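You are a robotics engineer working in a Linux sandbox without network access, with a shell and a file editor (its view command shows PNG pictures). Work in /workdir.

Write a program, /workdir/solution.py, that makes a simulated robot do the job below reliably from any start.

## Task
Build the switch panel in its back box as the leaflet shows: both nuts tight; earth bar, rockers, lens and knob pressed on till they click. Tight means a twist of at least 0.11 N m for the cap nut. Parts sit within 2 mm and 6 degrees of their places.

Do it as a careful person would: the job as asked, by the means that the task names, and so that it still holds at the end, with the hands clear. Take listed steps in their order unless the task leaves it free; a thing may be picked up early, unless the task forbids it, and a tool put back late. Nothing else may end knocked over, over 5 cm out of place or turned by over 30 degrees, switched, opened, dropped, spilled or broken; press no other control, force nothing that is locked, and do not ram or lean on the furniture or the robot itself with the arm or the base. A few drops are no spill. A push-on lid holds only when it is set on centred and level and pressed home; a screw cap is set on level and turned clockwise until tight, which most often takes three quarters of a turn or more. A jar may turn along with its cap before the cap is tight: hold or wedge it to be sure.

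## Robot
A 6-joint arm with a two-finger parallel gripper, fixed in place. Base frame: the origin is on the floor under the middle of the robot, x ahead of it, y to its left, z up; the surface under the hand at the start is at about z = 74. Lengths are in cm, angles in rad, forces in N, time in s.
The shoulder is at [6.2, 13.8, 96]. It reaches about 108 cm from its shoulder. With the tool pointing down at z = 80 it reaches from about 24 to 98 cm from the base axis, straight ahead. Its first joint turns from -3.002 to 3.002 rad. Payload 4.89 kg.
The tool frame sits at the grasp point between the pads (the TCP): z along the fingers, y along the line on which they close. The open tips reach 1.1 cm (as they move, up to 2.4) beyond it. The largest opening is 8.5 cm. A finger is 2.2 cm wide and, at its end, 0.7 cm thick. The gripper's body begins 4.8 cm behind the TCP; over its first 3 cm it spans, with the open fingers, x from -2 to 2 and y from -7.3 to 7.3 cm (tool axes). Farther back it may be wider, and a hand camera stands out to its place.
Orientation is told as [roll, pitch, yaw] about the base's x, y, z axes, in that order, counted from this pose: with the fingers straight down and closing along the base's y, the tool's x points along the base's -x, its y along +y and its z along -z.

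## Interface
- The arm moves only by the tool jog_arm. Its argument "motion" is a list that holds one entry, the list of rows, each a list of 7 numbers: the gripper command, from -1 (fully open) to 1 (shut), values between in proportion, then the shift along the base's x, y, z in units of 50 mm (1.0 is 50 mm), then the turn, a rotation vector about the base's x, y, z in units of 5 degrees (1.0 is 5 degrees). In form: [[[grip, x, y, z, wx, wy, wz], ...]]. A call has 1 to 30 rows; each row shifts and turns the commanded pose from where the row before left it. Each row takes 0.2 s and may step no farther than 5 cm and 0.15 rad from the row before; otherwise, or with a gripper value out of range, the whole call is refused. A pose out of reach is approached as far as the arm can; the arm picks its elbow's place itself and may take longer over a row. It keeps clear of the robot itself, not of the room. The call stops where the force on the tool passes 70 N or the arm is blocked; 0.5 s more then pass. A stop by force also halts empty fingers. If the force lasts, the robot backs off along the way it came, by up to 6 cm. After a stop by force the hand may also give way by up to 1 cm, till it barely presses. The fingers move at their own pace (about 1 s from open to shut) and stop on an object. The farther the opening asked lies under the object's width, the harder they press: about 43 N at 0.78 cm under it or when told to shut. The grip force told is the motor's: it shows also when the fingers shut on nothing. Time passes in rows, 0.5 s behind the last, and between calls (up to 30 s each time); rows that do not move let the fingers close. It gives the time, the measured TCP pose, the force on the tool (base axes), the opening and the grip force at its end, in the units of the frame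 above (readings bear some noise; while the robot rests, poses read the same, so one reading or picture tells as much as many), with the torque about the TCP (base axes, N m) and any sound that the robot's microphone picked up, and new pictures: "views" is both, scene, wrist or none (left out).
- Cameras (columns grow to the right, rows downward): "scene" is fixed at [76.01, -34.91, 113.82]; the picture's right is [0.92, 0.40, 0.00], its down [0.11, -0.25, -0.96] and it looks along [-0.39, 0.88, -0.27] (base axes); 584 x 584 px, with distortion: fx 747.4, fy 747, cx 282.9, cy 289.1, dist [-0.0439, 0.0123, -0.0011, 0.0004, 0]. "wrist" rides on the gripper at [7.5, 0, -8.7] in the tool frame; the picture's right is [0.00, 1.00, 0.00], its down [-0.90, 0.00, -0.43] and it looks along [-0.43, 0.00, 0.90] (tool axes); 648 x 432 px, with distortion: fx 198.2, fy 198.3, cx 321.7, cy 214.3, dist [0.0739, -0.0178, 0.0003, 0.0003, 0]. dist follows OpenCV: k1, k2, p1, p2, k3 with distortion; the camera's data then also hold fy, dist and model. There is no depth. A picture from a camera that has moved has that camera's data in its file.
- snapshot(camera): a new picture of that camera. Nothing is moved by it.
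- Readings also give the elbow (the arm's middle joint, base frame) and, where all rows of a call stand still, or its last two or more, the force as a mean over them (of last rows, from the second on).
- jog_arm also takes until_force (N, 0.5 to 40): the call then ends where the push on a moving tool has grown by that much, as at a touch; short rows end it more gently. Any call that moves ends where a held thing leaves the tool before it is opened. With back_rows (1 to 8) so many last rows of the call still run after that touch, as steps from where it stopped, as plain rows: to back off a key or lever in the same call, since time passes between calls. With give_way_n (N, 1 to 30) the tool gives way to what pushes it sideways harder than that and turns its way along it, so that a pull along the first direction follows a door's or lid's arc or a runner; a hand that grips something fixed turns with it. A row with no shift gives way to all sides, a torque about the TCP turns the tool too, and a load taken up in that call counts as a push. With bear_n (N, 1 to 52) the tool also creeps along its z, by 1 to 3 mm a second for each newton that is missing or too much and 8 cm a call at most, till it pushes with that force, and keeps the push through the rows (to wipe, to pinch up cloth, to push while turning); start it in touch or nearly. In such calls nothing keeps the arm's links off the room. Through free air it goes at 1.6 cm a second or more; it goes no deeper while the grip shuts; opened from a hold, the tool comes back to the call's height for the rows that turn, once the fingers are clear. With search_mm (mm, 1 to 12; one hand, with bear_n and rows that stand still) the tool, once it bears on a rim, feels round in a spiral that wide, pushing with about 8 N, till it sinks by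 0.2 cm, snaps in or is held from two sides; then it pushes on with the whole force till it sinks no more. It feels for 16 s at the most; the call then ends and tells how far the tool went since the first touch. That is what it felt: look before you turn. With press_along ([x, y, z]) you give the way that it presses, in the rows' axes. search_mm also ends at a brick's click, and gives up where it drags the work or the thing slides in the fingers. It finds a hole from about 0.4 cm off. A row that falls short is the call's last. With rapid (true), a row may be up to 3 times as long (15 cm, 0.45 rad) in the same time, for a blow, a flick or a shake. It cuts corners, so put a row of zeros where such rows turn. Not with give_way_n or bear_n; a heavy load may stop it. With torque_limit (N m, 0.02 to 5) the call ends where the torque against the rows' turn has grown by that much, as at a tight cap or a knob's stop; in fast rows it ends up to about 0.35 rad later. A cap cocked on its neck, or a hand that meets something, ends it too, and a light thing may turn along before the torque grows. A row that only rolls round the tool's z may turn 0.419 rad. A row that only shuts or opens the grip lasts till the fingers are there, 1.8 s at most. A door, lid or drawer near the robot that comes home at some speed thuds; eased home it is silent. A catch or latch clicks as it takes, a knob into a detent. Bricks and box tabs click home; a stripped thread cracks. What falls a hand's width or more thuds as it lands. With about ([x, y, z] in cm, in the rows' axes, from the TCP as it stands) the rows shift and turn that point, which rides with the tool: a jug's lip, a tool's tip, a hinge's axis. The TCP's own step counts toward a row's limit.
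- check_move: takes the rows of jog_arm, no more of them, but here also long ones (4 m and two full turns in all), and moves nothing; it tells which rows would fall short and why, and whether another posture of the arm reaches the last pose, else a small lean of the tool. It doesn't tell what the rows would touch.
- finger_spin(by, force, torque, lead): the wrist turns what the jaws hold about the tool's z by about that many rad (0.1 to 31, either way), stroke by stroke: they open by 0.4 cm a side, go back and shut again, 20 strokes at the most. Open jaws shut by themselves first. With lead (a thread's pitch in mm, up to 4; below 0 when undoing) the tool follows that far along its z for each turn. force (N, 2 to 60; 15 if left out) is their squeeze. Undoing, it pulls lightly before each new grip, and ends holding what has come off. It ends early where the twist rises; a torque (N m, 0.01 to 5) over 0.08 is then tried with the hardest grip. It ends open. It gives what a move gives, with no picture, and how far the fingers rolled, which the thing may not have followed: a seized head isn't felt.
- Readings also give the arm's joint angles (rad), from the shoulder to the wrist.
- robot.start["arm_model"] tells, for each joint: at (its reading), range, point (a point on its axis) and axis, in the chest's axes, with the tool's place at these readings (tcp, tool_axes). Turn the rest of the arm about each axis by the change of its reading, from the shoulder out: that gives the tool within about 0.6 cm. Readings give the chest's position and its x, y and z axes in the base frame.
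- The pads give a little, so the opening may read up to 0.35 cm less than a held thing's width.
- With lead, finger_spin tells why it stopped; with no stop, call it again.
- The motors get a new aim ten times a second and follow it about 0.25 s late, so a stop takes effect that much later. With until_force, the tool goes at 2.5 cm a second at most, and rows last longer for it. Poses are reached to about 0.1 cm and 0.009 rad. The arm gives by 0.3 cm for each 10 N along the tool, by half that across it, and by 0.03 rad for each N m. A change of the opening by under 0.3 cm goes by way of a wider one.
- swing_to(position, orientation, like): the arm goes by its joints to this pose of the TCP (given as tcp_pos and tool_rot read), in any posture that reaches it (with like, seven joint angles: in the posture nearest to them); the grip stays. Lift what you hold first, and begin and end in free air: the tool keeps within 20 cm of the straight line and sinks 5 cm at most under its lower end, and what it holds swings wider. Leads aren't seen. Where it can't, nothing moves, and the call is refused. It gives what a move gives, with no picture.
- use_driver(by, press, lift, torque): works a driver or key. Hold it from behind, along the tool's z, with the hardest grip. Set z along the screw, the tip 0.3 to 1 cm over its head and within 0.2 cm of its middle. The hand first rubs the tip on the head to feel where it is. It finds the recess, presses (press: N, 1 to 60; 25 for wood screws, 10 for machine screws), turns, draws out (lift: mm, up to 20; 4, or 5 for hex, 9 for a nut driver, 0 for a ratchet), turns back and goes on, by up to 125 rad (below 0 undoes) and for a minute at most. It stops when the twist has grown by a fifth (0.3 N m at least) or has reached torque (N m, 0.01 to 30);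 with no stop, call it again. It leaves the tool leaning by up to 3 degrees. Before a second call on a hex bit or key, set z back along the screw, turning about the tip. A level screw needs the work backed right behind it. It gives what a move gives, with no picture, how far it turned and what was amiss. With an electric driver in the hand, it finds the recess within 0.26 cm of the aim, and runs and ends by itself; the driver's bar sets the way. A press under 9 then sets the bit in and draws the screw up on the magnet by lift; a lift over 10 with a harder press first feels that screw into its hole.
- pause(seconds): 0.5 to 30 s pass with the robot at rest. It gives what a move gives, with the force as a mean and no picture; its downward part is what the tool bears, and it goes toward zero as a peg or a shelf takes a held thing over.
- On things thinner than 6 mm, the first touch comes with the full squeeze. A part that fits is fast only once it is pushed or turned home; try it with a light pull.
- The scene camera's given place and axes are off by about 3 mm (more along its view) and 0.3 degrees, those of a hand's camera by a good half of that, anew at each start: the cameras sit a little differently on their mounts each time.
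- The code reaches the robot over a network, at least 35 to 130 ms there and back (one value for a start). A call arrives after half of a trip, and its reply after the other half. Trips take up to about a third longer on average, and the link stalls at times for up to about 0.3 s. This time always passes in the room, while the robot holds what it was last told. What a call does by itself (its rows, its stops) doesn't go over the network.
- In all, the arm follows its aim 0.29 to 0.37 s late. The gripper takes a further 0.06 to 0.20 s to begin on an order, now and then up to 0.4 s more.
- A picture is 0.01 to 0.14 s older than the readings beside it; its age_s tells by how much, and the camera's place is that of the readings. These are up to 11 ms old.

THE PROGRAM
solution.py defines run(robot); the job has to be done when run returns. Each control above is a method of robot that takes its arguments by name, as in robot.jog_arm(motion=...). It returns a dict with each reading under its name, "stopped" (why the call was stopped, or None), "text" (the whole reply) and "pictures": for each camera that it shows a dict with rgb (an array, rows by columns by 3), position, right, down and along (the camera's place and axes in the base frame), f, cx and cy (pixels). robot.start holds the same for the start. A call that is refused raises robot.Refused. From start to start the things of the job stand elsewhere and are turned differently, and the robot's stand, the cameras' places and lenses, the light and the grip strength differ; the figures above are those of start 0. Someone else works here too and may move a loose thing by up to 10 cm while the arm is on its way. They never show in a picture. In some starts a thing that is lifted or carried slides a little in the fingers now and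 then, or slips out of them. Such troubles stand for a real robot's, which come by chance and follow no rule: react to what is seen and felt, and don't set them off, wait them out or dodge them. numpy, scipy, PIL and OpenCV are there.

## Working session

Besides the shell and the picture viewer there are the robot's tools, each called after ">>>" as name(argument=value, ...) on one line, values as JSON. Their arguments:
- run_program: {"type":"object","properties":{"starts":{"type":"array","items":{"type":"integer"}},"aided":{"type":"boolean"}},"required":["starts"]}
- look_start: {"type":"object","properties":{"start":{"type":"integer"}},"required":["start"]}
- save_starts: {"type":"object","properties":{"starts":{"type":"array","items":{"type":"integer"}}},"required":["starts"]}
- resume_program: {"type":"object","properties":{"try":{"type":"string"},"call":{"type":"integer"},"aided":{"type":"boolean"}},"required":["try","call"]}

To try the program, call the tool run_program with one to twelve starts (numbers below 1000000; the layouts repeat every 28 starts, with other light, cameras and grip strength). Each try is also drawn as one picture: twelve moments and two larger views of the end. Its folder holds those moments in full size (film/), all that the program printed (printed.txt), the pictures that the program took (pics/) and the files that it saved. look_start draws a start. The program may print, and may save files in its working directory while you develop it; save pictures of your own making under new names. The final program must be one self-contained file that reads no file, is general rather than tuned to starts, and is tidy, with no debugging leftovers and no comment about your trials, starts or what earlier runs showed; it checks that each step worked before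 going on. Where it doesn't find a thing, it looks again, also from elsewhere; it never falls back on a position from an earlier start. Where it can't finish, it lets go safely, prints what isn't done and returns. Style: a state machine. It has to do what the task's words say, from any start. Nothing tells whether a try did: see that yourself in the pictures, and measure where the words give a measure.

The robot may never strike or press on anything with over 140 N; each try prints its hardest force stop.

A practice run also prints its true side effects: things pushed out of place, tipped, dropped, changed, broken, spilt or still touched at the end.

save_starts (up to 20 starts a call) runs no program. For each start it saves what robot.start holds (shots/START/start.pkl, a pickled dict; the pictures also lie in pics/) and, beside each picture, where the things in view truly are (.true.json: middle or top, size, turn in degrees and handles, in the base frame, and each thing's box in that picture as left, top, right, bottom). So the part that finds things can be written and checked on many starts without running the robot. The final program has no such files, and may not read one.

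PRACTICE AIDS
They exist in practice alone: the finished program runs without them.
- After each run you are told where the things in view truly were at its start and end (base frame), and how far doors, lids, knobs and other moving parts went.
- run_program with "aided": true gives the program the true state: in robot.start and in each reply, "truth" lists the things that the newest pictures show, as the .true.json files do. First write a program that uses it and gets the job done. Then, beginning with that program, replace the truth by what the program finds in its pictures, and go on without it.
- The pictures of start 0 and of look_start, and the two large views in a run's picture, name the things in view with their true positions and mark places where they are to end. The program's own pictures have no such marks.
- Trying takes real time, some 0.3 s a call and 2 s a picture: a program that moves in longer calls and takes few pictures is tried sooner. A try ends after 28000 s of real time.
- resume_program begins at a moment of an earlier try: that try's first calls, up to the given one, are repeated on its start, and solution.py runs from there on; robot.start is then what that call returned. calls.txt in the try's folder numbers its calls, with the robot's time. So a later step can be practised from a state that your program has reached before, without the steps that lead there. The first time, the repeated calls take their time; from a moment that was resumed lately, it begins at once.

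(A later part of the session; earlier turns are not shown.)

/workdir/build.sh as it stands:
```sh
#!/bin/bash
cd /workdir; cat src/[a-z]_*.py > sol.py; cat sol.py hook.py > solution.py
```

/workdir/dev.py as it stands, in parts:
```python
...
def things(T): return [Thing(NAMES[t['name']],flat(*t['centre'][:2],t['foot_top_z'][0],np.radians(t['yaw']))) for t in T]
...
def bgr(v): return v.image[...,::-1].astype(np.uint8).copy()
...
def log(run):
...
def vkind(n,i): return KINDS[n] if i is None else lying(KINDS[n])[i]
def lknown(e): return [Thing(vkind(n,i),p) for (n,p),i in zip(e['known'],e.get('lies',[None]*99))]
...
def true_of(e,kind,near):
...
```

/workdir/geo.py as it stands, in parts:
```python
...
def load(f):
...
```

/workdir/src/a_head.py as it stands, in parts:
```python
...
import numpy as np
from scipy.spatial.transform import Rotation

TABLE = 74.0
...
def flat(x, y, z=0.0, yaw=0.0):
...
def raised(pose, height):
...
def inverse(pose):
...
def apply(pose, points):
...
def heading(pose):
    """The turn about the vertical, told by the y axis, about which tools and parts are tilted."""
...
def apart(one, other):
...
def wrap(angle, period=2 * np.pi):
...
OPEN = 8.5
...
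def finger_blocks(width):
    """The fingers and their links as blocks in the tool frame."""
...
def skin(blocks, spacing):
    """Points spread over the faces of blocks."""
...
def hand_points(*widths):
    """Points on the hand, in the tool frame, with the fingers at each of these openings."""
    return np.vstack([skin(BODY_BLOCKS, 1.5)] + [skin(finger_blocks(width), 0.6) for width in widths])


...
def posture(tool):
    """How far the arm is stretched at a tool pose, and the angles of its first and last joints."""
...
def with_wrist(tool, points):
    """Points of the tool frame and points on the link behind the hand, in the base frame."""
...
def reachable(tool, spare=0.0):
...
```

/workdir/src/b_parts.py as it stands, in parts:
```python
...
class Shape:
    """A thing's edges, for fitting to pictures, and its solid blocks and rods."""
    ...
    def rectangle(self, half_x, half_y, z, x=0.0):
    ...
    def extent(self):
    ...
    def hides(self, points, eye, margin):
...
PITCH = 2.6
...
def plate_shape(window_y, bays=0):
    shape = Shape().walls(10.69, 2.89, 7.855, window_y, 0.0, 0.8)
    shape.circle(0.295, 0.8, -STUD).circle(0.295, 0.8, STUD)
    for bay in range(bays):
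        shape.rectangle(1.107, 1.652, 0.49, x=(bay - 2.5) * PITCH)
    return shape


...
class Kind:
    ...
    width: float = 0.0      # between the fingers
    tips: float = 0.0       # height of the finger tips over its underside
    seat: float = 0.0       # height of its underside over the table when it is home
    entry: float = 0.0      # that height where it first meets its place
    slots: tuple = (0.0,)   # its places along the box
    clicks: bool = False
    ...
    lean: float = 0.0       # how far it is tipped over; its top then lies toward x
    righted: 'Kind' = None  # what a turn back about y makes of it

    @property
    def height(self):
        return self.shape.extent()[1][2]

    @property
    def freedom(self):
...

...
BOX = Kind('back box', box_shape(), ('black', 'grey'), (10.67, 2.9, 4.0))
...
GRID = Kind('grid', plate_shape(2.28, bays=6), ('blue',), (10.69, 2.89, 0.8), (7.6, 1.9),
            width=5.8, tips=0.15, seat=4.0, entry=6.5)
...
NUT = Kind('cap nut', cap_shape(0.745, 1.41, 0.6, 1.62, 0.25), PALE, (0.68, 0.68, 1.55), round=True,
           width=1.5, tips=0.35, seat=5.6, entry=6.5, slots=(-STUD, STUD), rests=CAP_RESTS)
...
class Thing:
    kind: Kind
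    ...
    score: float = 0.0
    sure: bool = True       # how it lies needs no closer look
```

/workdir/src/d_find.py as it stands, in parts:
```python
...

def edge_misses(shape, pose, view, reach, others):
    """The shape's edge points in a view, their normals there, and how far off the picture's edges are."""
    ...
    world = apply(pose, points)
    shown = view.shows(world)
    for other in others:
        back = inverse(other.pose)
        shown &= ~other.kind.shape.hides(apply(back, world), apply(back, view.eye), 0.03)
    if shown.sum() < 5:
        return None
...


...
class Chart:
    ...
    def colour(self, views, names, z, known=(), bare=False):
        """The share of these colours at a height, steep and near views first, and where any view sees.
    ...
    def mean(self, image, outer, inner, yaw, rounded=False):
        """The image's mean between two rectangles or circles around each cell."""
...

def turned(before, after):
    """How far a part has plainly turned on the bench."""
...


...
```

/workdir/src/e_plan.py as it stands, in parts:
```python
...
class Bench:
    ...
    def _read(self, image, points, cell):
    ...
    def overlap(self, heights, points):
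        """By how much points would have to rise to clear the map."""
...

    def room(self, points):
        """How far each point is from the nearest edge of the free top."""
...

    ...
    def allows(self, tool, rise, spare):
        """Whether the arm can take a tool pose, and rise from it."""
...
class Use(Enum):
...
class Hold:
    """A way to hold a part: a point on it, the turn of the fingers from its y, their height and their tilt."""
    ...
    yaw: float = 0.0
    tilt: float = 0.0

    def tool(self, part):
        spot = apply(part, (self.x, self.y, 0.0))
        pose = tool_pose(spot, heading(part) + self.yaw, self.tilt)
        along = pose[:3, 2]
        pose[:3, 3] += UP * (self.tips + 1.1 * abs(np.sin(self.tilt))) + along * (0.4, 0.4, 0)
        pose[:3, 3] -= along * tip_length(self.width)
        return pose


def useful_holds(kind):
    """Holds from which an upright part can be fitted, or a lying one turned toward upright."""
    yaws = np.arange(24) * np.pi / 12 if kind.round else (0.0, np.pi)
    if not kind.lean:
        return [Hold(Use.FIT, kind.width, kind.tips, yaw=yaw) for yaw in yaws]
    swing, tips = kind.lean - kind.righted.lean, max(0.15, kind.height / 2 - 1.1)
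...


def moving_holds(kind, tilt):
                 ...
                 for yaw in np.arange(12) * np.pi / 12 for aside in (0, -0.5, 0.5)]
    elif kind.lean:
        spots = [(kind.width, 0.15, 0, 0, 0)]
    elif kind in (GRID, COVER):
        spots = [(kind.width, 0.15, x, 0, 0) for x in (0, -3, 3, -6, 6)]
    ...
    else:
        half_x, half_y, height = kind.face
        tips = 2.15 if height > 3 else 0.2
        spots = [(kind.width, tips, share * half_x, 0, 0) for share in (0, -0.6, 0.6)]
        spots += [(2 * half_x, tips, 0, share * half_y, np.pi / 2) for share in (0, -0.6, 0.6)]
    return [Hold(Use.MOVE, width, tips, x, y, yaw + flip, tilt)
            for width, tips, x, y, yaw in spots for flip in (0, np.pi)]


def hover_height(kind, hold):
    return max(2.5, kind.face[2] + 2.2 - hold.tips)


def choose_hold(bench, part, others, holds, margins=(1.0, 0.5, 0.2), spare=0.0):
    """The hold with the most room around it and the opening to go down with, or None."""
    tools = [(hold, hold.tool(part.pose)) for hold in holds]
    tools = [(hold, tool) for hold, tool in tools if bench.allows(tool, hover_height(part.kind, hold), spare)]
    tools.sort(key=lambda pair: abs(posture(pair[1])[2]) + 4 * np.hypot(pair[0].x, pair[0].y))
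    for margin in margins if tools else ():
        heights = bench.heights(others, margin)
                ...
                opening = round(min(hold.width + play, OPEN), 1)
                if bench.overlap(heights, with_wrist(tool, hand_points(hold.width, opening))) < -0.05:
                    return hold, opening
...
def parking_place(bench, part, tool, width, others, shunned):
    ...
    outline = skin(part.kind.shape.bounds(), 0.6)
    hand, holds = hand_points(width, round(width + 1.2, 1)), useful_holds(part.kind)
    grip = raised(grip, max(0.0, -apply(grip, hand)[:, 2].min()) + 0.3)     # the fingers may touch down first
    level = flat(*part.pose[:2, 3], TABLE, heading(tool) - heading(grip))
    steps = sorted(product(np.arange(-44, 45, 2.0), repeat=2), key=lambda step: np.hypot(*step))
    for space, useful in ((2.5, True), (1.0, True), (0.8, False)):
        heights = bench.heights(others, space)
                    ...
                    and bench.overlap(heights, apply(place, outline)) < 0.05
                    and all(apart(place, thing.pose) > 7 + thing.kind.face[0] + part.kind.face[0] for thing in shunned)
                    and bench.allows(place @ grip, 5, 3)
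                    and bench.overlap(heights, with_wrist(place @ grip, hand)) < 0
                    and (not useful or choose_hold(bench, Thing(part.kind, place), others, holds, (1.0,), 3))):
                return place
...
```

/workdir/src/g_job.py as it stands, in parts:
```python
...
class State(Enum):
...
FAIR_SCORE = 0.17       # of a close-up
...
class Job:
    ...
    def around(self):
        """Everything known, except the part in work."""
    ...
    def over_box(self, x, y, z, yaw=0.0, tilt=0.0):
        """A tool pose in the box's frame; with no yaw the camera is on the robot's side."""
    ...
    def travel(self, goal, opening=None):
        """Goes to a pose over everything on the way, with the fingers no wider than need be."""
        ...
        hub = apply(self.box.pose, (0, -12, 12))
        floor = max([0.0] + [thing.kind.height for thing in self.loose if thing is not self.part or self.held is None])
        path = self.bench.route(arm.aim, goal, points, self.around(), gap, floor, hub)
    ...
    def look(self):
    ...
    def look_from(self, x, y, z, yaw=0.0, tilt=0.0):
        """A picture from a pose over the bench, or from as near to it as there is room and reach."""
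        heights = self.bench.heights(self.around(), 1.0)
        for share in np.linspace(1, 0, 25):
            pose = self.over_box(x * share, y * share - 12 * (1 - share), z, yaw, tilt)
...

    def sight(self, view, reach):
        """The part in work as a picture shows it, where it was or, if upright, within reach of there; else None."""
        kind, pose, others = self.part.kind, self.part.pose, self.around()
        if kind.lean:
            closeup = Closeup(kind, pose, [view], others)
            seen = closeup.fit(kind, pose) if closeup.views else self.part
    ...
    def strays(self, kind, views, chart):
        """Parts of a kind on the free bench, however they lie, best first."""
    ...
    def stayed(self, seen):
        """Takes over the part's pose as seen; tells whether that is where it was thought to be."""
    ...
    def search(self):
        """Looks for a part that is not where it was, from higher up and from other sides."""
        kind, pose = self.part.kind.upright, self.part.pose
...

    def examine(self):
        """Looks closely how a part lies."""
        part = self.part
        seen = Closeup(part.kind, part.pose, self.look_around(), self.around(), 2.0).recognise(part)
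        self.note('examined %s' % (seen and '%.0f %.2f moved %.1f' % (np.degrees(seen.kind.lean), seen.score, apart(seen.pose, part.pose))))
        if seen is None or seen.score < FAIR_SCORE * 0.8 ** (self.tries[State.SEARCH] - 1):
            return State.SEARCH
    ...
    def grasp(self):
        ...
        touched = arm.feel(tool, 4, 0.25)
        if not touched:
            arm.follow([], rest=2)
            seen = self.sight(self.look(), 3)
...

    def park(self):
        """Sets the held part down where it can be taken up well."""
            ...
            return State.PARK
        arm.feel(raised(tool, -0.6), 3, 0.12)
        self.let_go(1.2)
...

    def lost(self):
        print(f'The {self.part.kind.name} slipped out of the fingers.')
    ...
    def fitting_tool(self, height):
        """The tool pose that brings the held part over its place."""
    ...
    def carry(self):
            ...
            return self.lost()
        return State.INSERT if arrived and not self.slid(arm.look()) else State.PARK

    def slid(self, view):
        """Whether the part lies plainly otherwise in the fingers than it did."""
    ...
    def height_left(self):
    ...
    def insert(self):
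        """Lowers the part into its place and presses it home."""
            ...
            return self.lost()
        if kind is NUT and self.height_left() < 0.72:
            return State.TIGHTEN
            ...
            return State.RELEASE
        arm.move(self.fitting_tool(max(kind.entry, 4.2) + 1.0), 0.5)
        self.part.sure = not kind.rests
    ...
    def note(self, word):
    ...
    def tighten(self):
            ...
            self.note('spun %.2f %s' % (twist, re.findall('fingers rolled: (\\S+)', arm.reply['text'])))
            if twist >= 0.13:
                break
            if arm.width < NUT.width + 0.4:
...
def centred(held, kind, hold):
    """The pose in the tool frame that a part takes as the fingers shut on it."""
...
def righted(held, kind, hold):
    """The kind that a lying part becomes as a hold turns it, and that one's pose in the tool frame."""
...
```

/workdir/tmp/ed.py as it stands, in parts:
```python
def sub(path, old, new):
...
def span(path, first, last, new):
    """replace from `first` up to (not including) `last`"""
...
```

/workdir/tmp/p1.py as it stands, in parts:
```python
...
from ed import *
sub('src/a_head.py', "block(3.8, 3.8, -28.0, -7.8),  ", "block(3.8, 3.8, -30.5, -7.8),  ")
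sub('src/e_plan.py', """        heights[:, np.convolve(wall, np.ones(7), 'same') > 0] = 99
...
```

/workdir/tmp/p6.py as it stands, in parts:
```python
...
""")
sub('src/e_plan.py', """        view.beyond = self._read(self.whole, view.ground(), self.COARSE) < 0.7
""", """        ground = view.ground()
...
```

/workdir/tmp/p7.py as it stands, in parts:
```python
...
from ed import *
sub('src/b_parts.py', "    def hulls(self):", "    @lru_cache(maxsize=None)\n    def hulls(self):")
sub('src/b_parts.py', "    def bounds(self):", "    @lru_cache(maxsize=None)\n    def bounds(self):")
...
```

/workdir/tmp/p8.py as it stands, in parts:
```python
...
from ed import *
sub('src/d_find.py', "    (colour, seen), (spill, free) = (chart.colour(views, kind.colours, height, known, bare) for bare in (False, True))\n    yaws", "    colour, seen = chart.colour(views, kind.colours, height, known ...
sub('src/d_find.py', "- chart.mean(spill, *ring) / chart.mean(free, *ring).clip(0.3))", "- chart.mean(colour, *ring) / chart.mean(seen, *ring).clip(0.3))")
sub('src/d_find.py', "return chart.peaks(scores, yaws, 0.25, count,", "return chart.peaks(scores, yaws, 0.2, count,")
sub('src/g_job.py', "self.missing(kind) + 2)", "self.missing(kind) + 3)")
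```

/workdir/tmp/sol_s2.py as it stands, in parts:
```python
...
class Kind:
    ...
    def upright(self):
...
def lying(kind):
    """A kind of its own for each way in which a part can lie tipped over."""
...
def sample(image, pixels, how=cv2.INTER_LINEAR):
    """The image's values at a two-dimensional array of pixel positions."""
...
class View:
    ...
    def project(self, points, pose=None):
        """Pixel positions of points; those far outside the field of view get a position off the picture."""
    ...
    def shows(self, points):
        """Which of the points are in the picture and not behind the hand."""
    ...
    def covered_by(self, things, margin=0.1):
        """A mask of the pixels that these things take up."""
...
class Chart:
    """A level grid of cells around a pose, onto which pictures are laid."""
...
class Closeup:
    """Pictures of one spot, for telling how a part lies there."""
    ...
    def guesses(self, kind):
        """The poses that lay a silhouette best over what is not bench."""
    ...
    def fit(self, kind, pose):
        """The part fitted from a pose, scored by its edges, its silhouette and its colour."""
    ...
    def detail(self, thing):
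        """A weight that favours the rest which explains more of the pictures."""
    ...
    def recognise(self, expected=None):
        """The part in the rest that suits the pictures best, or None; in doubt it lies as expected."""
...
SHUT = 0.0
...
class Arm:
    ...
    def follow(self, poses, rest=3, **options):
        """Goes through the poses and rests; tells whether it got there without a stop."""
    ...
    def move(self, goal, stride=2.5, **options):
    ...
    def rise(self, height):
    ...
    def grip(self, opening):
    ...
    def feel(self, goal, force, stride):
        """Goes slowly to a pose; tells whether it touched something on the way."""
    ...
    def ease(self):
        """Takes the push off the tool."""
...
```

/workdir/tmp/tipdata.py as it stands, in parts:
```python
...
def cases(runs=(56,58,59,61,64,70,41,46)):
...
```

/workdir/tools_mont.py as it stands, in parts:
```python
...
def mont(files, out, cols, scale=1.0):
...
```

View /workdir/tmp/m.png

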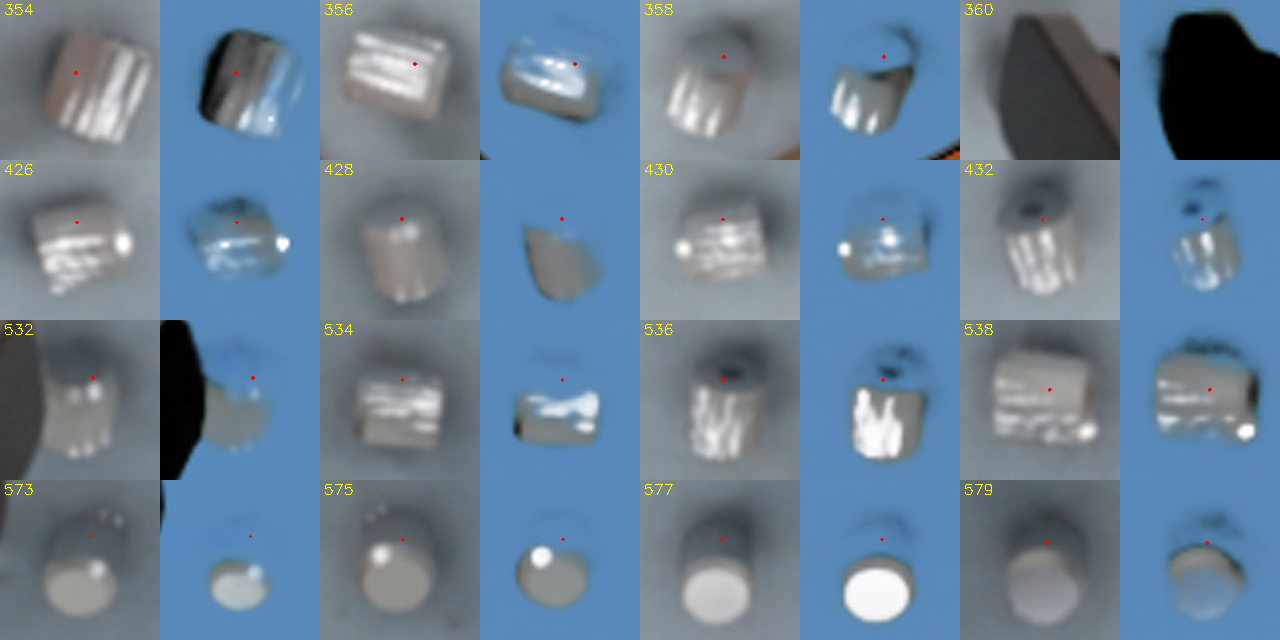

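```bash
cd /workdir && cat tmp/ed.py; python3 - <<'E'
import glob,re,collections,numpy as np
H=collections.defaultdict(list); S=collections.defaultdict(list); O=collections.defaultdict(list)
for f in glob.glob('runs/01[289]_*/printed.txt'):
    k=None; last=None
    for l in open(f):
        m=re.match(r'\[\d+\] t\d+ ([a-z ]+) @',l)
        if m: k=m.group(1)
        m=re.match(r'\s+held (\S+) (\S+)',l)
        if m: H[k].append(float(m.group(2)))
        m=re.match(r'\s+seat \[(.*)\] (\S+)',l)
        if m: S[k].append(float(m.group(2)))
        m=re.match(r'\s+(touch|pressed|searched) left (\S+) off \[(.*?)\]',l)
        if m: O[k].append(np.linalg.norm(np.array(m.group(3).split(),float)))
for k in H: print(k,len(H[k]),'held',np.sort(H[k])[:6],np.median(H[k]),'seat',np.sort(S[k])[:4],np.median(S[k]),'off',np.sort(O[k])[-4:].round(2))
E
cp -r src src_v19
```

```text
def sub(path, old, new):
    path='/workdir/'+path; s=open(path).read(); assert s.count(old)==1, (path, s.count(old), old); open(path,'w').write(s.replace(old,new))
def span(path, first, last, new):
    """replace from `first` up to (not including) `last`"""
    path='/workdir/'+path; s=open(path).read(); assert s.count(first)==1,(first,s.count(first)); a=s.index(first); b=s.index(last,a+1) if last else len(s); open(path,'w').write(s[:a]+new+s[b:])
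earth bar 39 held [0.16 0.18 0.23 0.24 0.3  0.32] 0.67 seat [0.64 0.67 0.69 0.73] 0.96 off [0.09 0.1  0.1  0.65]
grid 33 held [0.46 0.52 0.53 0.56 0.56 0.58] 0.65 seat [0.36 0.56 0.58 0.59] 0.74 off [0.14 0.15 0.16 0.18]
switch 96 held [0.44 0.49 0.49 0.51 0.52 0.52] 0.69 seat [0.43 0.44 0.46 0.5 ] 0.665 off [0.2  0.22 0.23 0.23]
outlet 27 held [0.43 0.52 0.54 0.56 0.57 0.57] 0.74 seat [0.57 0.58 0.58 0.63] 0.78 off [0.13 0.14 0.15 0.16]
dimmer 29 held [0.39 0.48 0.51 0.6  0.61 0.66] 0.75 seat [0.33 0.51 0.53 0.54] 0.665 off [0.18 0.18 0.18 0.19]
lamp 26 held [0.75 0.75 0.76 0.8  0.8  0.81] 0.855 seat [0.57 0.61 0.62 0.63] 0.77 off [0.16 0.18 0.19 0.2 ]
cover 27 held [0.28 0.41 0.47 0.51 0.51 0.53] 0.67 seat [0.69 0.72 0.76 0.76] 0.89 off [0.16 0.16 0.16 0.23]
cap nut 52 held [0.25 0.38 0.5  0.5  0.53 0.56] 0.79 seat [0.47 0.55 0.62 0.65] 0.835 off [0.21 0.26 0.41 0.94]
rocker 66 held [0.42 0.48 0.52 0.52 0.61 0.61] 0.84 seat [0.79 0.81 0.81 0.83] 0.98 off [0.18 0.18 0.2  0.25]
knob 22 held [0.72 0.77 0.78 0.79 0.85 0.85] 0.9 seat [0.7  0.7  0.71 0.74] 0.84 off [0.11 0.12 0.12 0.13]
lens 22 held [0.55 0.55 0.57 0.6  0.65 0.75] 0.81 seat [0.66 0.66 0.74 0.74] 0.8 off [0.09 0.1  0.13 0.15]
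```

```bash
cd /workdir && python3 - <<'E'
import sys; sys.path.insert(0,'tmp')
from ed import *
sub('src/a_head.py',"from scipy.spatial.transform import Rotation\n","from scipy import ndimage\nfrom scipy.spatial.transform import Rotation\n")
# parts
sub('src/b_parts.py',"""        shape.rectangle(1.107, 1.652, 0.49, x=(bay - 2.5) * PITCH)
    return shape
""","""        shape.rectangle(1.107, 1.652, 0.49, x=(bay - 2.5) * PITCH)
    return shape.solid(7.855, window_y, 0.0, 0.49) if bays else shape
""")
sub('src/b_parts.py',"""    righted: 'Kind' = None  # what a turn back about y makes of it
""","""    righted: 'Kind' = None  # what a turn back about y makes of it
    vague: bool = False     # it lies anyhow, and the shape is only a block around it
""")
sub('src/b_parts.py',"""    sure: bool = True       # how it lies needs no closer look
""","""    sure: bool = True       # how it lies needs no closer look

    @property
    def top(self):
        return self.pose[2, 3] + self.kind.height - TABLE
""")
# finding
sub('src/d_find.py',"""def turned(before, after):""",'''def carve(kind, views, points, known):
    """Which of the points show a part's colour from all sides that see them, and not by a known thing alone."""
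    alike = [thing for thing in known if thing is not known[0] and set(thing.kind.colours) & set(kind.colours)]
    coloured, news = [], np.zeros(len(points), bool)
    for view in views:
        mask = cv2.morphologyEx(np.uint8(view.colour(*kind.colours) > 0.4), cv2.MORPH_OPEN, np.ones((2, 2)))
        mask = cv2.dilate(cv2.morphologyEx(mask, cv2.MORPH_CLOSE, np.ones((11, 11))), np.ones((3, 3)))
        cells = tuple(view.project(points).round().astype(int).clip(0, np.array(mask.shape[::-1]) - 1).T[::-1])
        coloured.append(mask[cells] > 0)
        news |= coloured[-1] & ((view.covered_by(alike, 0.2) | view.floor)[cells] == 0)
    kept = np.flatnonzero(news & (np.sum(coloured, 0) >= 2))
    seen = np.array([visible(points[kept], view, known) for view in views])
    coloured = np.array(coloured)[:, kept]
    return np.isin(np.arange(len(points)), kept[(seen.sum(0) >= 2) & ~(seen & ~coloured).any(0)])


def lump(kind, views, spot, known, bench):
    """A part near a spot that lies anyhow, on the bench or on other things, as a block around it; or None."""
    chart = bench.chart(flat(*spot[:2, 3], TABLE), *[7 + kind.face[0]] * 2, 0.2)
    space = np.stack([chart.points(z) for z in np.arange(0.1, 11, 0.2)])
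    solid = chart.allowed & bench.above(known, space)
    solid[solid] = carve(kind, views, space[solid], known)
    labels = ndimage.label(solid)[0]
    size = np.ptp(kind.shape.extent(), axis=0)
    for label in np.argsort(-np.bincount(labels[solid], minlength=1))[:3]:
        points = space[solid & (labels == label)]
        if len(points) * 0.2 ** 3 < 0.15 * size.prod():
            break
        middle, sides, angle = cv2.minAreaRect(points[:, :2].astype(np.float32))
        if 0.6 * np.median(size) < max(sides) < np.linalg.norm(size) + 1.5:
            low, high = points[:, 2].min() - 0.1, points[:, 2].max() + 0.1
            face = (max(sides) / 2, min(sides) / 2, high - low)
            vague = replace(kind, shape=Shape().solid(*face[:2], 0.0, face[2]), face=face, round=False, width=min(sides),
                            tips=points[:, 2].mean() - low, righted=kind, vague=True)
            return Thing(vague, flat(*middle, low, np.radians(angle + 90 * (sides[0] < sides[1]))))
    return None


def turned(before, after):''')
sub('src/d_find.py',"thing is not known[0] and","thing.kind is not BOX and")
sub('src/d_find.py','''def edge_misses(shape, pose, view, reach, others):''','''def visible(points, view, things):
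    """Which of the points a view shows, past the hand and these things."""
    shown = view.shows(points)
    for thing in things:
        back = inverse(thing.pose)
        shown &= ~thing.kind.shape.hides(apply(back, points), apply(back, view.eye), 0.03)
    return shown


def edge_misses(shape, pose, view, reach, others):''')
sub('src/d_find.py',"""    shown = view.shows(world)
    for other in others:
        back = inverse(other.pose)
        shown &= ~other.kind.shape.hides(apply(back, world), apply(back, view.eye), 0.03)
    if shown""","""    shown = visible(world, view, others)
    if shown""")
# planning
sub('src/e_plan.py','''    def room(self, points):''','''    def above(self, things, points):
        """Which of the points lie over these things and over all else on the bench."""
        return points[..., 2] > TABLE + self._read(self.heights(things, 0.1), points, self.FINE)

    def room(self, points):''')
sub('src/e_plan.py','''    tilt: float = 0.0

    def tool''','''    tilt: float = 0.0
    slack: float = 0.0      # by how much the part may turn out to be narrower

    @property
    def least(self):
        return round(max(0.0, self.width - self.slack), 1)

    def tool''')
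sub('src/e_plan.py','''    if not kind.lean:
        return [Hold(Use.FIT''','''    if kind.vague:
        return []
    if not kind.lean:
        return [Hold(Use.FIT''')
span('src/e_plan.py','''    elif kind.lean:
        spots = [(kind.width, 0.15, 0, 0, 0)]''','''    elif kind in (GRID''','')
span('src/e_plan.py','''        half_x, half_y, height = kind.face
''','''def hover_height''','''        half_x, half_y, height = kind.face
        if kind.vague:
            levels, yaws = np.unique((kind.tips + np.arange(-1.4, 0.3, 0.4)).clip(0.15)), (0, -0.25, 0.25)
        else:
            levels, yaws = [2.15 if height > 3 and not kind.lean else 0.2], (0,)
        spots = [spot for tips, yaw, share in product(levels, yaws, (0, -0.6, 0.6)) for spot in (
            (kind.width, tips, share * half_x, 0, yaw), (2 * half_x, tips, 0, share * half_y, yaw + np.pi / 2))]
    slack = 1.8 if kind.vague else 0.9 if kind.lean else 0.0
    return [Hold(Use.MOVE, round(width, 1), tips, x, y, yaw + flip, tilt, slack)
            for width, tips, x, y, yaw in spots for flip in (0, np.pi) if width < OPEN - 0.2]


''')
span('src/e_plan.py','''    tools = [(hold, hold.tool(part.pose)) for hold in holds]''','''    for margin in margins if''','''    def cost(hold, tool):
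        askew = 0.0 if part.kind.round else abs(wrap(hold.yaw, np.pi / 2))
        return abs(posture(tool)[2]) + 4 * np.hypot(hold.x, hold.y) + 12 * askew + 8 * hold.tips * part.kind.vague

    tools = [(hold, hold.tool(part.pose)) for hold in holds]
    tools = sorted(((hold, tool) for hold, tool in tools if bench.allows(tool, hover_height(part.kind, hold), spare)),
                   key=lambda pair: cost(*pair))
''')
sub('src/e_plan.py',"hand_points(hold.width, opening))) < -0.05","hand_points(hold.least, hold.width, opening))) < -0.05")
sub('src/e_plan.py',"for width in widths])" if 0 else """    hand, holds = hand_points(width, round(width + 1.2, 1)), useful_holds(part.kind)
""","""    later = part.kind.upright if part.kind.vague else part.kind
    hand, holds = hand_points(width, round(width + 1.2, 1)), useful_holds(later)
""")
span('src/e_plan.py',"    for space, useful in ((2.5, True)","                    and all(apart(place","""    for space, edge, useful in ((2.5, 7.0, True), (1.0, 4.0, True), (0.8, 0.0, False)):
        heights = bench.heights(others, space + part.kind.vague)
        for step, yaw in product(steps, np.array([0, 1, -1, 2, -2, 3, -3, 4]) * np.pi / 4):
            place = flat(*step) @ level @ flat(0, 0, 0, yaw)
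            if (apply(bench.back, place[:3, 3])[1] > bench.front + edge
                    and bench.room(apply(place, outline)).min() > space + 1
                    and bench.overlap(heights, apply(place, outline)) < 0.05
""")
sub('src/e_plan.py',"choose_hold(bench, Thing(part.kind, place), others","choose_hold(bench, Thing(later, place), others")
sub('src/a_head.py',"[skin(finger_blocks(width), 0.6) for width in widths])","[skin(finger_blocks(width), 0.6) for width in set(widths)])")
# job
sub('src/g_job.py',"[thing.kind.height for thing in self.loose if","[thing.top for thing in self.loose if")
span('src/g_job.py','''        heights = self.bench.heights(self.around(), 1.0)
        for share''','''    def sight(''','''        heights, hand = self.bench.heights(self.around(), 1.0), hand_points(SHUT, OPEN / 2, OPEN)
        for share in np.linspace(1, 0, 25):
            pose = self.over_box(x * share, y * share - 12 * (1 - share), z, yaw, tilt)
            lift = max(0.0, self.bench.overlap(heights, with_wrist(pose, hand)) + 1.0)
            if lift < 6 and reachable(raised(pose, lift), 1.5):
                self.travel(raised(pose, lift), OPEN)
                break
        return self.look()

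    def look_around(self, height, back, yaw=0.0):
        """Pictures of the part in work from four sides."""
        spot = inverse(self.box.pose) @ self.part.pose
        yaws = sorted(heading(spot) + yaw + np.arange(4) * np.pi / 2,
                      key=lambda yaw: posture(self.over_box(*spot[:2, 3], height, yaw))[2])
        return [self.look_from(*(spot[:2, 3] + back * np.array([np.sin(yaw), -np.cos(yaw)])), height, yaw) for yaw in yaws]

    def holding(self):
        return self.arm.width > 0.4

    def as_gripped(self):
        return -0.4 < self.arm.width - self.hold.width < 0.25

    def shut(self):
        """Shuts the fingers; tells whether they have met the part."""
        if self.hold.slack:
            self.arm.grip(self.hold.least)
            if self.arm.width < self.hold.least + 0.2:
                return False
        self.arm.grip(SHUT)
        if self.hold.slack:
            self.hold.width = round(self.arm.width, 1)
        return self.holding() and self.as_gripped()

''')
sub('src/g_job.py','''        if kind.lean:
            closeup''','''        if kind.vague:
            return self.part
        if kind.lean:
            closeup''')
span('src/g_job.py','''        """Looks for a part that is not where it was, from higher''','''    def examine''','''        """Looks from higher up for a part that is not where it was: on the bench, or on top of other things."""
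        part, again = self.part, self.tries[State.SEARCH] % 2 == 0
        kind, views = part.kind.upright, self.look_around(14, 4, np.pi / 4 * again)
        found = lump(kind, views, part.pose, self.around(), self.bench)
        self.note('lump %s' % (found and '%s at %s yaw %.0f' % (np.round(found.kind.face, 1), apply(self.bench.back, found.pose[:3, 3]).round(1), np.degrees(heading(found.pose) - heading(self.box.pose)))))
        if not (found and (again or found.pose[2, 3] > TABLE + 0.5)):
            part.kind = kind
            seen = self.strays(kind, views, self.bench.chart(part.pose, 22, 22, 0.15)) if kind.rests else (
                self.sight(view, 22) for view in views)
            found = next(filter(None, seen), found)
        if found is None:
            part.sure = False
            return State.SURVEY
        part.kind, part.pose, part.sure = found.kind, found.pose, found.kind.vague or not kind.rests
        return State.CHOOSE

''')
sub('src/g_job.py',"self.look_around(), self.around(), 2.0)","self.look_around(part.kind.height + 3.5, 2), self.around(), 2.0)")
sub('src/g_job.py',"seen.score < FAIR_SCORE * 0.8 ** (self.tries[State.SEARCH] - 1):","seen.score < FAIR_SCORE * (0.8 if self.tries[State.SEARCH] > 2 else 1):")
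span('src/g_job.py','''        if not touched:
            arm.follow([], rest=2)''','''    def park(''','''        if touched and self.hold.slack and arm.pose[2, 3] < tool[2, 3] + self.hold.slack / 2:
            touched = not arm.rise(0.2)
        if not touched:
            arm.follow([], rest=2)
            seen = self.sight(self.look(), 3)
            if self.stayed(seen) if seen else self.misses or self.part.kind.lean:
                if self.shut():
                    self.held = centred(inverse(arm.pose) @ self.part.pose, self.part.kind, self.hold)
                    self.misses = 0
                    self.note('gripped')
                    if self.hold.use is Use.RIGHT:
                        self.part.kind, self.held = righted(self.held, self.part.kind, self.hold)
                    self.part.sure = not (self.hold.slack or self.hold.use is Use.RIGHT)
                    return State.CARRY if self.hold.use is Use.FIT else State.PARK
                arm.grip(self.opening)
        arm.move(raised(tool, height), 1.0)
        self.misses += 1
        self.part.sure = not self.part.kind.rests
        if self.misses % 3 == 0 or self.part.kind.vague:
            self.barred.append(tool)
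        if self.part.kind.vague:
            return State.SEARCH
        return State.SURVEY if touched and self.misses == 2 else State.CHOOSE

''')
span('src/g_job.py','''        arm.feel(raised(tool, -0.6), 3, 0.12)''','''    def lost(''','''        arm.feel(raised(tool, -0.6 - self.hold.slack), 3, 0.12)
        self.part.pose = place
        sure = self.part.sure and self.as_gripped()
        self.let_go(1.2)
        arm.rise(hover_height(self.part.kind, self.hold))
        if self.part.kind.vague:
            self.part.kind = self.part.kind.upright
        self.part.sure = sure or not self.part.kind.rests
        return State.CHOOSE

    def let_go(self, play):
        self.arm.ease()
        self.arm.grip(max(self.hold.width, self.arm.width if self.arm.opening == SHUT else 0.0) + play)
        self.held = None

''')
sub('src/g_job.py',"return State.INSERT if arrived and not self.slid(arm.look()) else State.PARK","""if arrived and self.as_gripped() and not self.slid(arm.look()):
            return State.INSERT
        self.part.sure = not kind.rests
        return State.PARK""")
span('src/g_job.py','''        if kind is NUT and self.height_left() < 0.72:''','''        arm.move(self.fitting_tool(max''','''        if self.as_gripped() and apart(arm.pose @ self.held, self.place(0)) < 0.55:
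            if kind is NUT and self.height_left() < 0.72:
                return State.TIGHTEN
            if self.height_left() < (0.7 if arm.clicks else 0.08 if kind.clicks else allowed):
                return State.RELEASE
''')
sub('src/g_job.py',"            if twist >= 0.13:\n                break","            if twist >= 0.13 or not self.holding():\n                break")
E
./build.sh; python3 -c "import sol"; grep -n "off \[" runs/01[289]*/printed.txt | awk -F'off \\[' '{split($2,a,/[] ]+/); x=a[1]==""?a[2]:a[1]; y=a[1]==""?a[3]:a[2]; if (x*x+y*y>0.16 && $1 !~ /spun|probe|held|over/) print $0}' | cut -c1-150
```

```text
runs/012_start55/printed.txt:25:   searched left 0.76 off [0.65 0.05] F[-0.5, -3.3, 8.6]
runs/019_start79/printed.txt:105:   searched left -0.00 off [-0.92  0.18] F[-1.2, 0.4, 1.3]
runs/019_start79/printed.txt:170:   searched left 0.50 off [0.25 0.33] F[-2.1, 1.7, 6.8]
```

```bash
cd /workdir && python3 - <<'E'
import sys; sys.path.insert(0,'tmp')
from ed import *
sub('src/g_job.py',"max(self.hold.width, self.arm.width if self.arm.opening == SHUT else 0.0)","max(self.hold.width, self.arm.width)")
E
./build.sh; cat tmp/rec3.py tmp/tipdata.py | head -90; grep -c "examined" runs/01[789]*/printed.txt | tr '\n' ' '
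```

```text
import sys; sys.path.insert(0,'tmp'); sys.path.insert(0,'.')
from tipdata import *
from multiprocessing import Pool
cv2.setNumThreads(1)
C=cases()
def right(c, r):
    k = r.kind
    return k is c['kind'] and apart(r.pose, c['pose']) < 0.4 and abs(turned(r, Thing(k, c['pose']))) < 0.35
def one(i):
    c=C[i]; rng=np.random.default_rng(i); t=time.time()
    V=[lview(e) for e in c['close']]; g=flat(*rng.uniform(-.7,.7,2))@c['pose']
    cl=Closeup(c['up'],g,V,c['known']); A=[cl.fit(k,p) for k in [c['up']]+lying(c['up']) for p in cl.guesses(k)]
    M=[(a.score*cl.detail(a),right(c,a),a) for a in A]; good=max([m for m in M if m[1]],key=lambda m:m[0],default=(0,0,Thing(None,None,0))); bad=max([m for m in M if not m[1]],key=lambda m:m[0])
    dt=time.time()-t
    far=lview(c['far']); G=top_guesses(c['up'],[far],Chart(flat(*c['pose'][:3,3]),22,22,.15),c['known'],3)
    rank=[j for j,(p,s) in enumerate(G) if apart(p,c['pose'])<1.8]
    return (c['id'],c['up'].name,c['rest'],good[2].score,good[0]/bad[0],np.degrees(bad[2].kind.lean),apart(good[2].pose,c['pose']) if good[0] else 9,rank[:1],[round(s,2) for p,s in G],[round(apart(p,c['pose']),1) for p,s in G][:1],dt)
if __name__=='__main__':
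    with Pool(2) as P: R=P.map(one,range(len(C)))
    from itertools import groupby
    for k,g in groupby(sorted(R,key=lambda r:(r[1],str(r[2]))),key=lambda r:(r[1],r[2])):
        g=list(g); print(k,'score %.2f-%.2f'%(min(r[3] for r in g),max(r[3] for r in g)),'ratio',np.sort([r[4] for r in g]).round(2)[:3],'err %.2f'%max(r[6] for r in g),'far',[(r[7],r[8][:1],r[9]) for r in g if r[7]!=[0]],'%.2f'%min([r[8][0] for r in g if r[8]] or [0]),'t %.1f'%np.mean([r[-1] for r in g]))
import sys; sys.path.insert(0,'.')
from dev import *
OLD={n:tuple(r) for n,r in pickle.load(open('tmp/rests17.pkl','rb')).items()}
def cases(runs=(56,58,59,61,64,70,41,46)):
    out=[]
    for s in runs:
        L=log('017_start%d'%s)
        for i,e in enumerate(L):
            if e['state']=='search' and i>3 and all(x['state']=='examine' for x in L[i-3:i]):
                up=KINDS[e['part'][0]]; rest=None if e['lie'] is None else OLD[up.name][e['lie']]
                t=true_of(L[i-2],up,e['part'][1][:3,3])
                if t is None: continue
                if t['tilt']<5: rest=None
                k=up if rest is None else lying(up)[min(range(len(up.rests)),key=lambda j:abs(up.rests[j][0]-rest[0])*9+abs(up.rests[j][1]-rest[1]))]
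                pose=flat(*t['centre'][:2],TABLE,heading(e['part'][1]))
                if rest is None and e['lie'] is not None: pose=pose@flat(0,0,0,np.radians(OLD[up.name][e['lie']][0]))
                known=[Thing(KINDS[n] if j is None else lying(KINDS[n])[min(j,len(KINDS[n].rests)-1)],p) for (n,p),j in zip(e['known'],e['lies'])]
                out.append(dict(id='%d/%d'%(s,e['n']),up=up,kind=k,rest=rest,pose=pose,close=L[i-3:i],far=e,known=known,t=t))
    return out
if __name__=='__main__':
    o=[]
    for c in cases():
        if c['id'] in sys.argv[1:] or (c['up'].name+str(c['rest'] and c['rest'][1])) in sys.argv[1:]:
            for e in c['close']:
                half=22 if c['up'].round else 40 if c['up'] is not BAR else 55
                v=lview(e); im=crop(v,c['kind'],c['pose']@flat(0,0,50),half,1); h=half
                p=v.project(apply(c['pose'],(0,0,c['kind'].height/2))).astype(int); im=(255*(bgr(v)/255.)**.8).astype(np.uint8)[max(p[1]-h,0):p[1]+h,max(p[0]-h,0):p[0]+h]
                im=cv2.resize(im,(176,176),interpolation=cv2.INTER_CUBIC); cv2.putText(im,c['id'],(2,12),0,.4,(0,255,255),1); o.append(im)
    mont(o,'tmp/m.png',9,1)
runs/017_start41/printed.txt:0 runs/017_start46/printed.txt:0 runs/017_start56/printed.txt:0 runs/017_start58/printed.txt:0 runs/017_start59/printed.txt:0 runs/017_start61/printed.txt:0 runs/017_start64/printed.txt:0 runs/017_start70/printed.txt:0 runs/018_start35/printed.txt:2 runs/018_start44/printed.txt:2 runs/018_start55/printed.txt:2 runs/018_start58/printed.txt:0 runs/018_start59/printed.txt:11 runs/018_start61/printed.txt:3 runs/018_start64/printed.txt:0 runs/018_start70/printed.txt:10 runs/018_start71/printed.txt:0 runs/018_start75/printed.txt:0 runs/018_start76/printed.txt:0 runs/018_start78/printed.txt:0 runs/019_start58/printed.txt:12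 runs/019_start59/printed.txt:12 runs/019_start70/printed.txt:6 runs/019_start79/printed.txt:17 runs/019_start80/printed.txt:8 runs/019_start81/printed.txt:10 runs/019_start82/printed.txt:12 runs/019_start83/printed.txt:11 runs/019_start84/printed.txt:24 runs/019_start85/printed.txt:7 runs/019_start86/printed.txt:18 runs/019_start88/printed.txt:13 
```

```bash
cd /workdir && cat > tmp/nutdata.py <<'E'
import sys; sys.path.insert(0,'.'); sys.path.insert(0,'tmp')
from tipdata import *
def nuts():
    out=[]
    for c in cases():
        if c['up'] is NUT: out.append(dict(id=c['id'],E=c['close'],known=c['known'],spot=c['pose'],t=c['t'],m=False))
    for run in sorted(glob.glob('runs/01[89]_*')+glob.glob('runs/02*')):
        run=run[5:]; E=[e for e in log(run) if e['state']=='examine']
        for i in range(0,len(E)-3,4):
            G=E[i:i+4]; e=G[-1]
            if e['part'][0]!='cap nut': continue
            t=true_of(G[1],NUT,e['part'][1][:3,3])
            if t and np.linalg.norm((t['centre']-e['part'][1][:3,3])[:2])<2 and t['centre'][2]<75.2: out.append(dict(id='%s/%d'%(run[1:3]+run[9:],e['n']),E=G,known=lknown(e),spot=e['part'][1],t=t,m=True))
    return out
if __name__=='__main__':
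    D=nuts()
    for d in D: d['V']=[(mview if d['m'] else lview)(e) for e in d['E']]; d['known']=[(t.kind.upright.name,None if t.kind is t.kind.upright else lying(t.kind.upright).index(t.kind),t.pose) for t in d['known']]; del d['E']
    pickle.dump(D,open('tmp/nuts.pkl','wb')); print(len(D))
    o=[]
    for d in D:
        for v in d['V'][:2]:
            p=v.project(d['t']['centre']).astype(int); h=18; im=(255*(bgr(v)/255.)**.8).astype(np.uint8)[max(p[1]-h,0):p[1]+h,max(p[0]-h,0):p[0]+h]
            im=cv2.resize(im,(108,108),interpolation=cv2.INTER_CUBIC) if im.size else np.zeros((108,108,3),np.uint8); cv2.putText(im,'%s %d'%(d['id'],d['t']['tilt']),(2,12),0,.35,(0,255,255),1); o.append(im)
    mont(o,'tmp/m.png',12,1)
E
time python3 tmp/nutdata.py
```

```text
37
real	0m24.292s
user	0m21.232s
sys	0m2.919s
```

View /workdir/tmp/m.png

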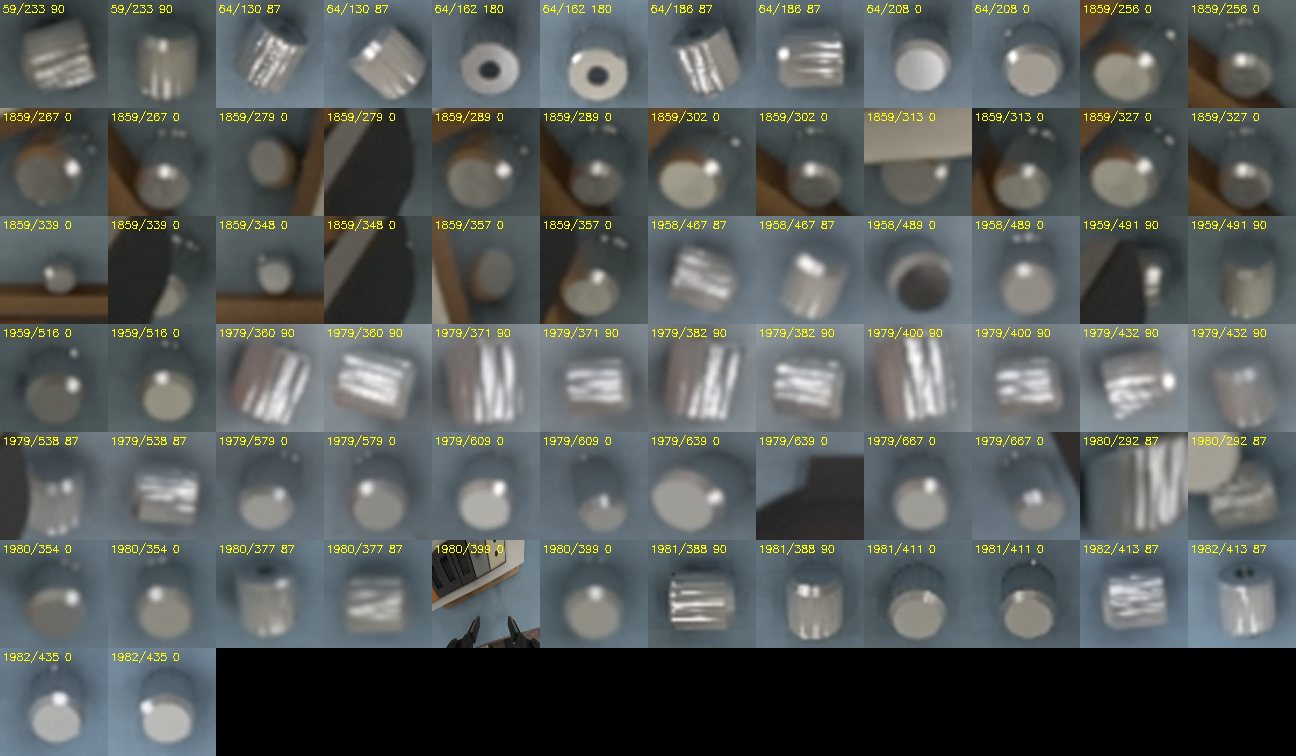

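```bash
cd /workdir && cat > tmp/nut2.py <<'E'
import sys; sys.path.insert(0,'.')
from dev import *
D=pickle.load(open('tmp/nuts.pkl','rb'))
def rough(v,pose):
    ch=Chart(pose,.36,.36,.06); P=ch.points(NUT.height)
    if not v.shows(P.reshape(-1,3)).all(): return None
    g=np.log(sample(v.image[...,1],v.project(P))+4); m=np.hypot(ch.x,ch.y)<.36
    return np.std((g-cv2.GaussianBlur(g,(0,0),3))[m])
for d in D:
    known=[Thing(vkind(n,i),p) for n,i,p in d['known']]
    cl=Closeup(NUT,d['spot'],d['V'],known,2.0); R=[max((cl.fit(k,p) for p in cl.guesses(k)),key=lambda t:t.score) for k in [NUT]+lying(NUT)]
    r=[x for x in (rough(v,R[0].pose) for v in cl.views) if x is not None]
    best=cl.recognise(); ok=abs(np.degrees(best.kind.lean)-d['t']['tilt'])<10
    print(d['id'],d['t']['tilt'],'' if ok else 'WRONG',np.round([t.score for t in R],2),np.round([t.score*cl.detail(t) for t in R],2),np.round(r,3),'err %.2f'%np.linalg.norm((best.pose[:3,3]-d['t']['centre'])[:2]), 'yaw %.0f %s'%(np.degrees(heading(best.pose)),d['t']['yaw']) if d['t']['tilt']>45 else '')
E
time python3 tmp/nut2.py
```

```text
59/233 90  [0.17 0.29 0.19] [0.78 1.3  0.83] [0.14  0.078 0.083] err 0.08 yaw -139 133.0
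64/130 87  [0.18 0.33 0.18] [0.82 1.43 0.78] [0.134 0.035 0.055] err 0.09 yaw -92 -2.0
64/162 180  [0.18 0.18 0.5 ] [0.81 0.79 2.14] [0.412 0.36  0.324] err 0.05 yaw -0 67.0
64/186 87  [0.21 0.34 0.17] [0.94 1.47 0.73] [0.153 0.127 0.031] err 0.02 yaw -45 -128.0
64/208 0  [0.47 0.18 0.2 ] [2.12 0.81 0.85] [0.027 0.005 0.005] err 0.06 
1859/256 0  [0.3  0.15 0.18] [1.44 0.75 0.87] [0.018 0.024 0.027] err 0.07 
1859/267 0  [0.3  0.16 0.13] [1.45 0.77 0.65] [0.02  0.028 0.017 0.002] err 0.07 
1859/279 0  [0.25 0.17 0.12] [1.11 0.78 0.53] [0.009 0.016 0.013] err 0.07 
1859/289 0  [0.28 0.15 0.13] [1.33 0.71 0.61] [0.02  0.018 0.013 0.002] err 0.07 
1859/302 0  [0.29 0.17 0.17] [1.38 0.81 0.8 ] [0.019 0.019 0.026] err 0.07 
1859/313 0  [0.34 0.2  0.15] [1.67 0.96 0.7 ] [0.009 0.015 0.019 0.021] err 0.07 
1859/327 0  [0.32 0.21 0.2 ] [1.42 0.94 0.87] [0.023 0.014 0.022] err 0.08 
1859/339 0  [0.29 0.17 0.21] [1.32 0.77 0.93] [0.018 0.025 0.012] err 0.06 
1859/348 0  [0.3  0.15 0.19] [1.37 0.67 0.84] [0.012 0.018 0.014] err 0.06 
1859/357 0  [0.23 0.14 0.12] [1.1  0.66 0.59] [0.01  0.017 0.017 0.042] err 0.08 
1958/467 87  [0.16 0.21 0.11] [0.79 1.03 0.54] [0.081 0.044 0.069 0.087] err 0.12 yaw -131 -39.0
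1958/489 0  [0.38 0.16 0.14] [1.84 0.77 0.66] [0.054 0.004 0.003 0.008] err 0.07 
1959/491 90  [0.2  0.38 0.17] [0.88 1.64 0.76] [0.042 0.145 0.152] err 0.05 yaw -85 5.0
1959/516 0  [0.42 0.19 0.21] [2.04 0.95 0.99] [0.006 0.004 0.004 0.008] err 0.07 
1979/360 90  [0.12 0.15 0.1 ] [0.55 0.68 0.46] [0.14  0.125 0.125] err 0.08 yaw 176 83.0
1979/371 90  [0.11 0.12 0.09] [0.47 0.51 0.41] [0.188 0.099 0.102] err 0.23 yaw -9 83.0
1979/382 90  [0.1  0.12 0.09] [0.45 0.53 0.4 ] [0.167 0.12  0.106] err 0.10 yaw 172 83.0
1979/400 90  [0.1  0.12 0.09] [0.5  0.59 0.44] [0.139 0.069 0.077] err 0.23 yaw -8 83.0
1979/432 90 WRONG [0.1  0.1  0.07] [0.47 0.47 0.33] [0.101 0.026 0.048 0.073] err 0.14 yaw -0 -143.0
1979/538 87  [0.11 0.16 0.1 ] [0.52 0.76 0.46] [0.075 0.112 0.092] err 0.07 yaw -7 -105.0
1979/579 0  [0.21 0.08 0.1 ] [1.01 0.4  0.46] [0.005 0.004 0.008 0.018] err 0.07 
1979/609 0  [0.27 0.2  0.18] [1.08 0.8  0.69] [0.003 0.007] err 0.07 
1979/639 0  [0.33 0.12 0.16] [1.46 0.53 0.7 ] [0.003 0.004 0.015] err 0.05 
1979/667 0  [0.36 0.13 0.18] [1.73 0.62 0.88] [0.004 0.004 0.017 0.018] err 0.04 
1980/292 87  [0.18 0.23 0.12] [0.89 1.13 0.57] [0.163 0.068 0.035 0.065] err 0.01 yaw -145 126.0
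1980/354 0  [0.33 0.19 0.16] [1.47 0.81 0.71] [0.007 0.004 0.006] err 0.06 
1980/377 87  [0.18 0.25 0.12] [0.86 1.2  0.57] [0.037 0.07  0.063 0.087] err 0.11 yaw 161 65.0
1980/399 0  [0.44 0.14 0.15] [1.98 0.63 0.65] [0.004 0.004 0.005] err 0.06 
1981/388 90  [0.19 0.35 0.2 ] [0.93 1.7  0.94] [0.209 0.049 0.103 0.266] err 0.03 yaw -115 155.0
1981/411 0  [0.4  0.18 0.18] [1.96 0.86 0.88] [0.006 0.005 0.004 0.014] err 0.06 
1982/413 87  [0.23 0.33 0.17] [1.11 1.59 0.8 ] [0.101 0.066 0.097 0.13 ] err 0.05 yaw -9 -104.0
1982/435 0  [0.44 0.15 0.19] [2.13 0.72 0.92] [0.004 0.003 0.005 0.013] err 0.03 
real	1m32.407s
user	1m29.585s
sys	0m2.931s
```

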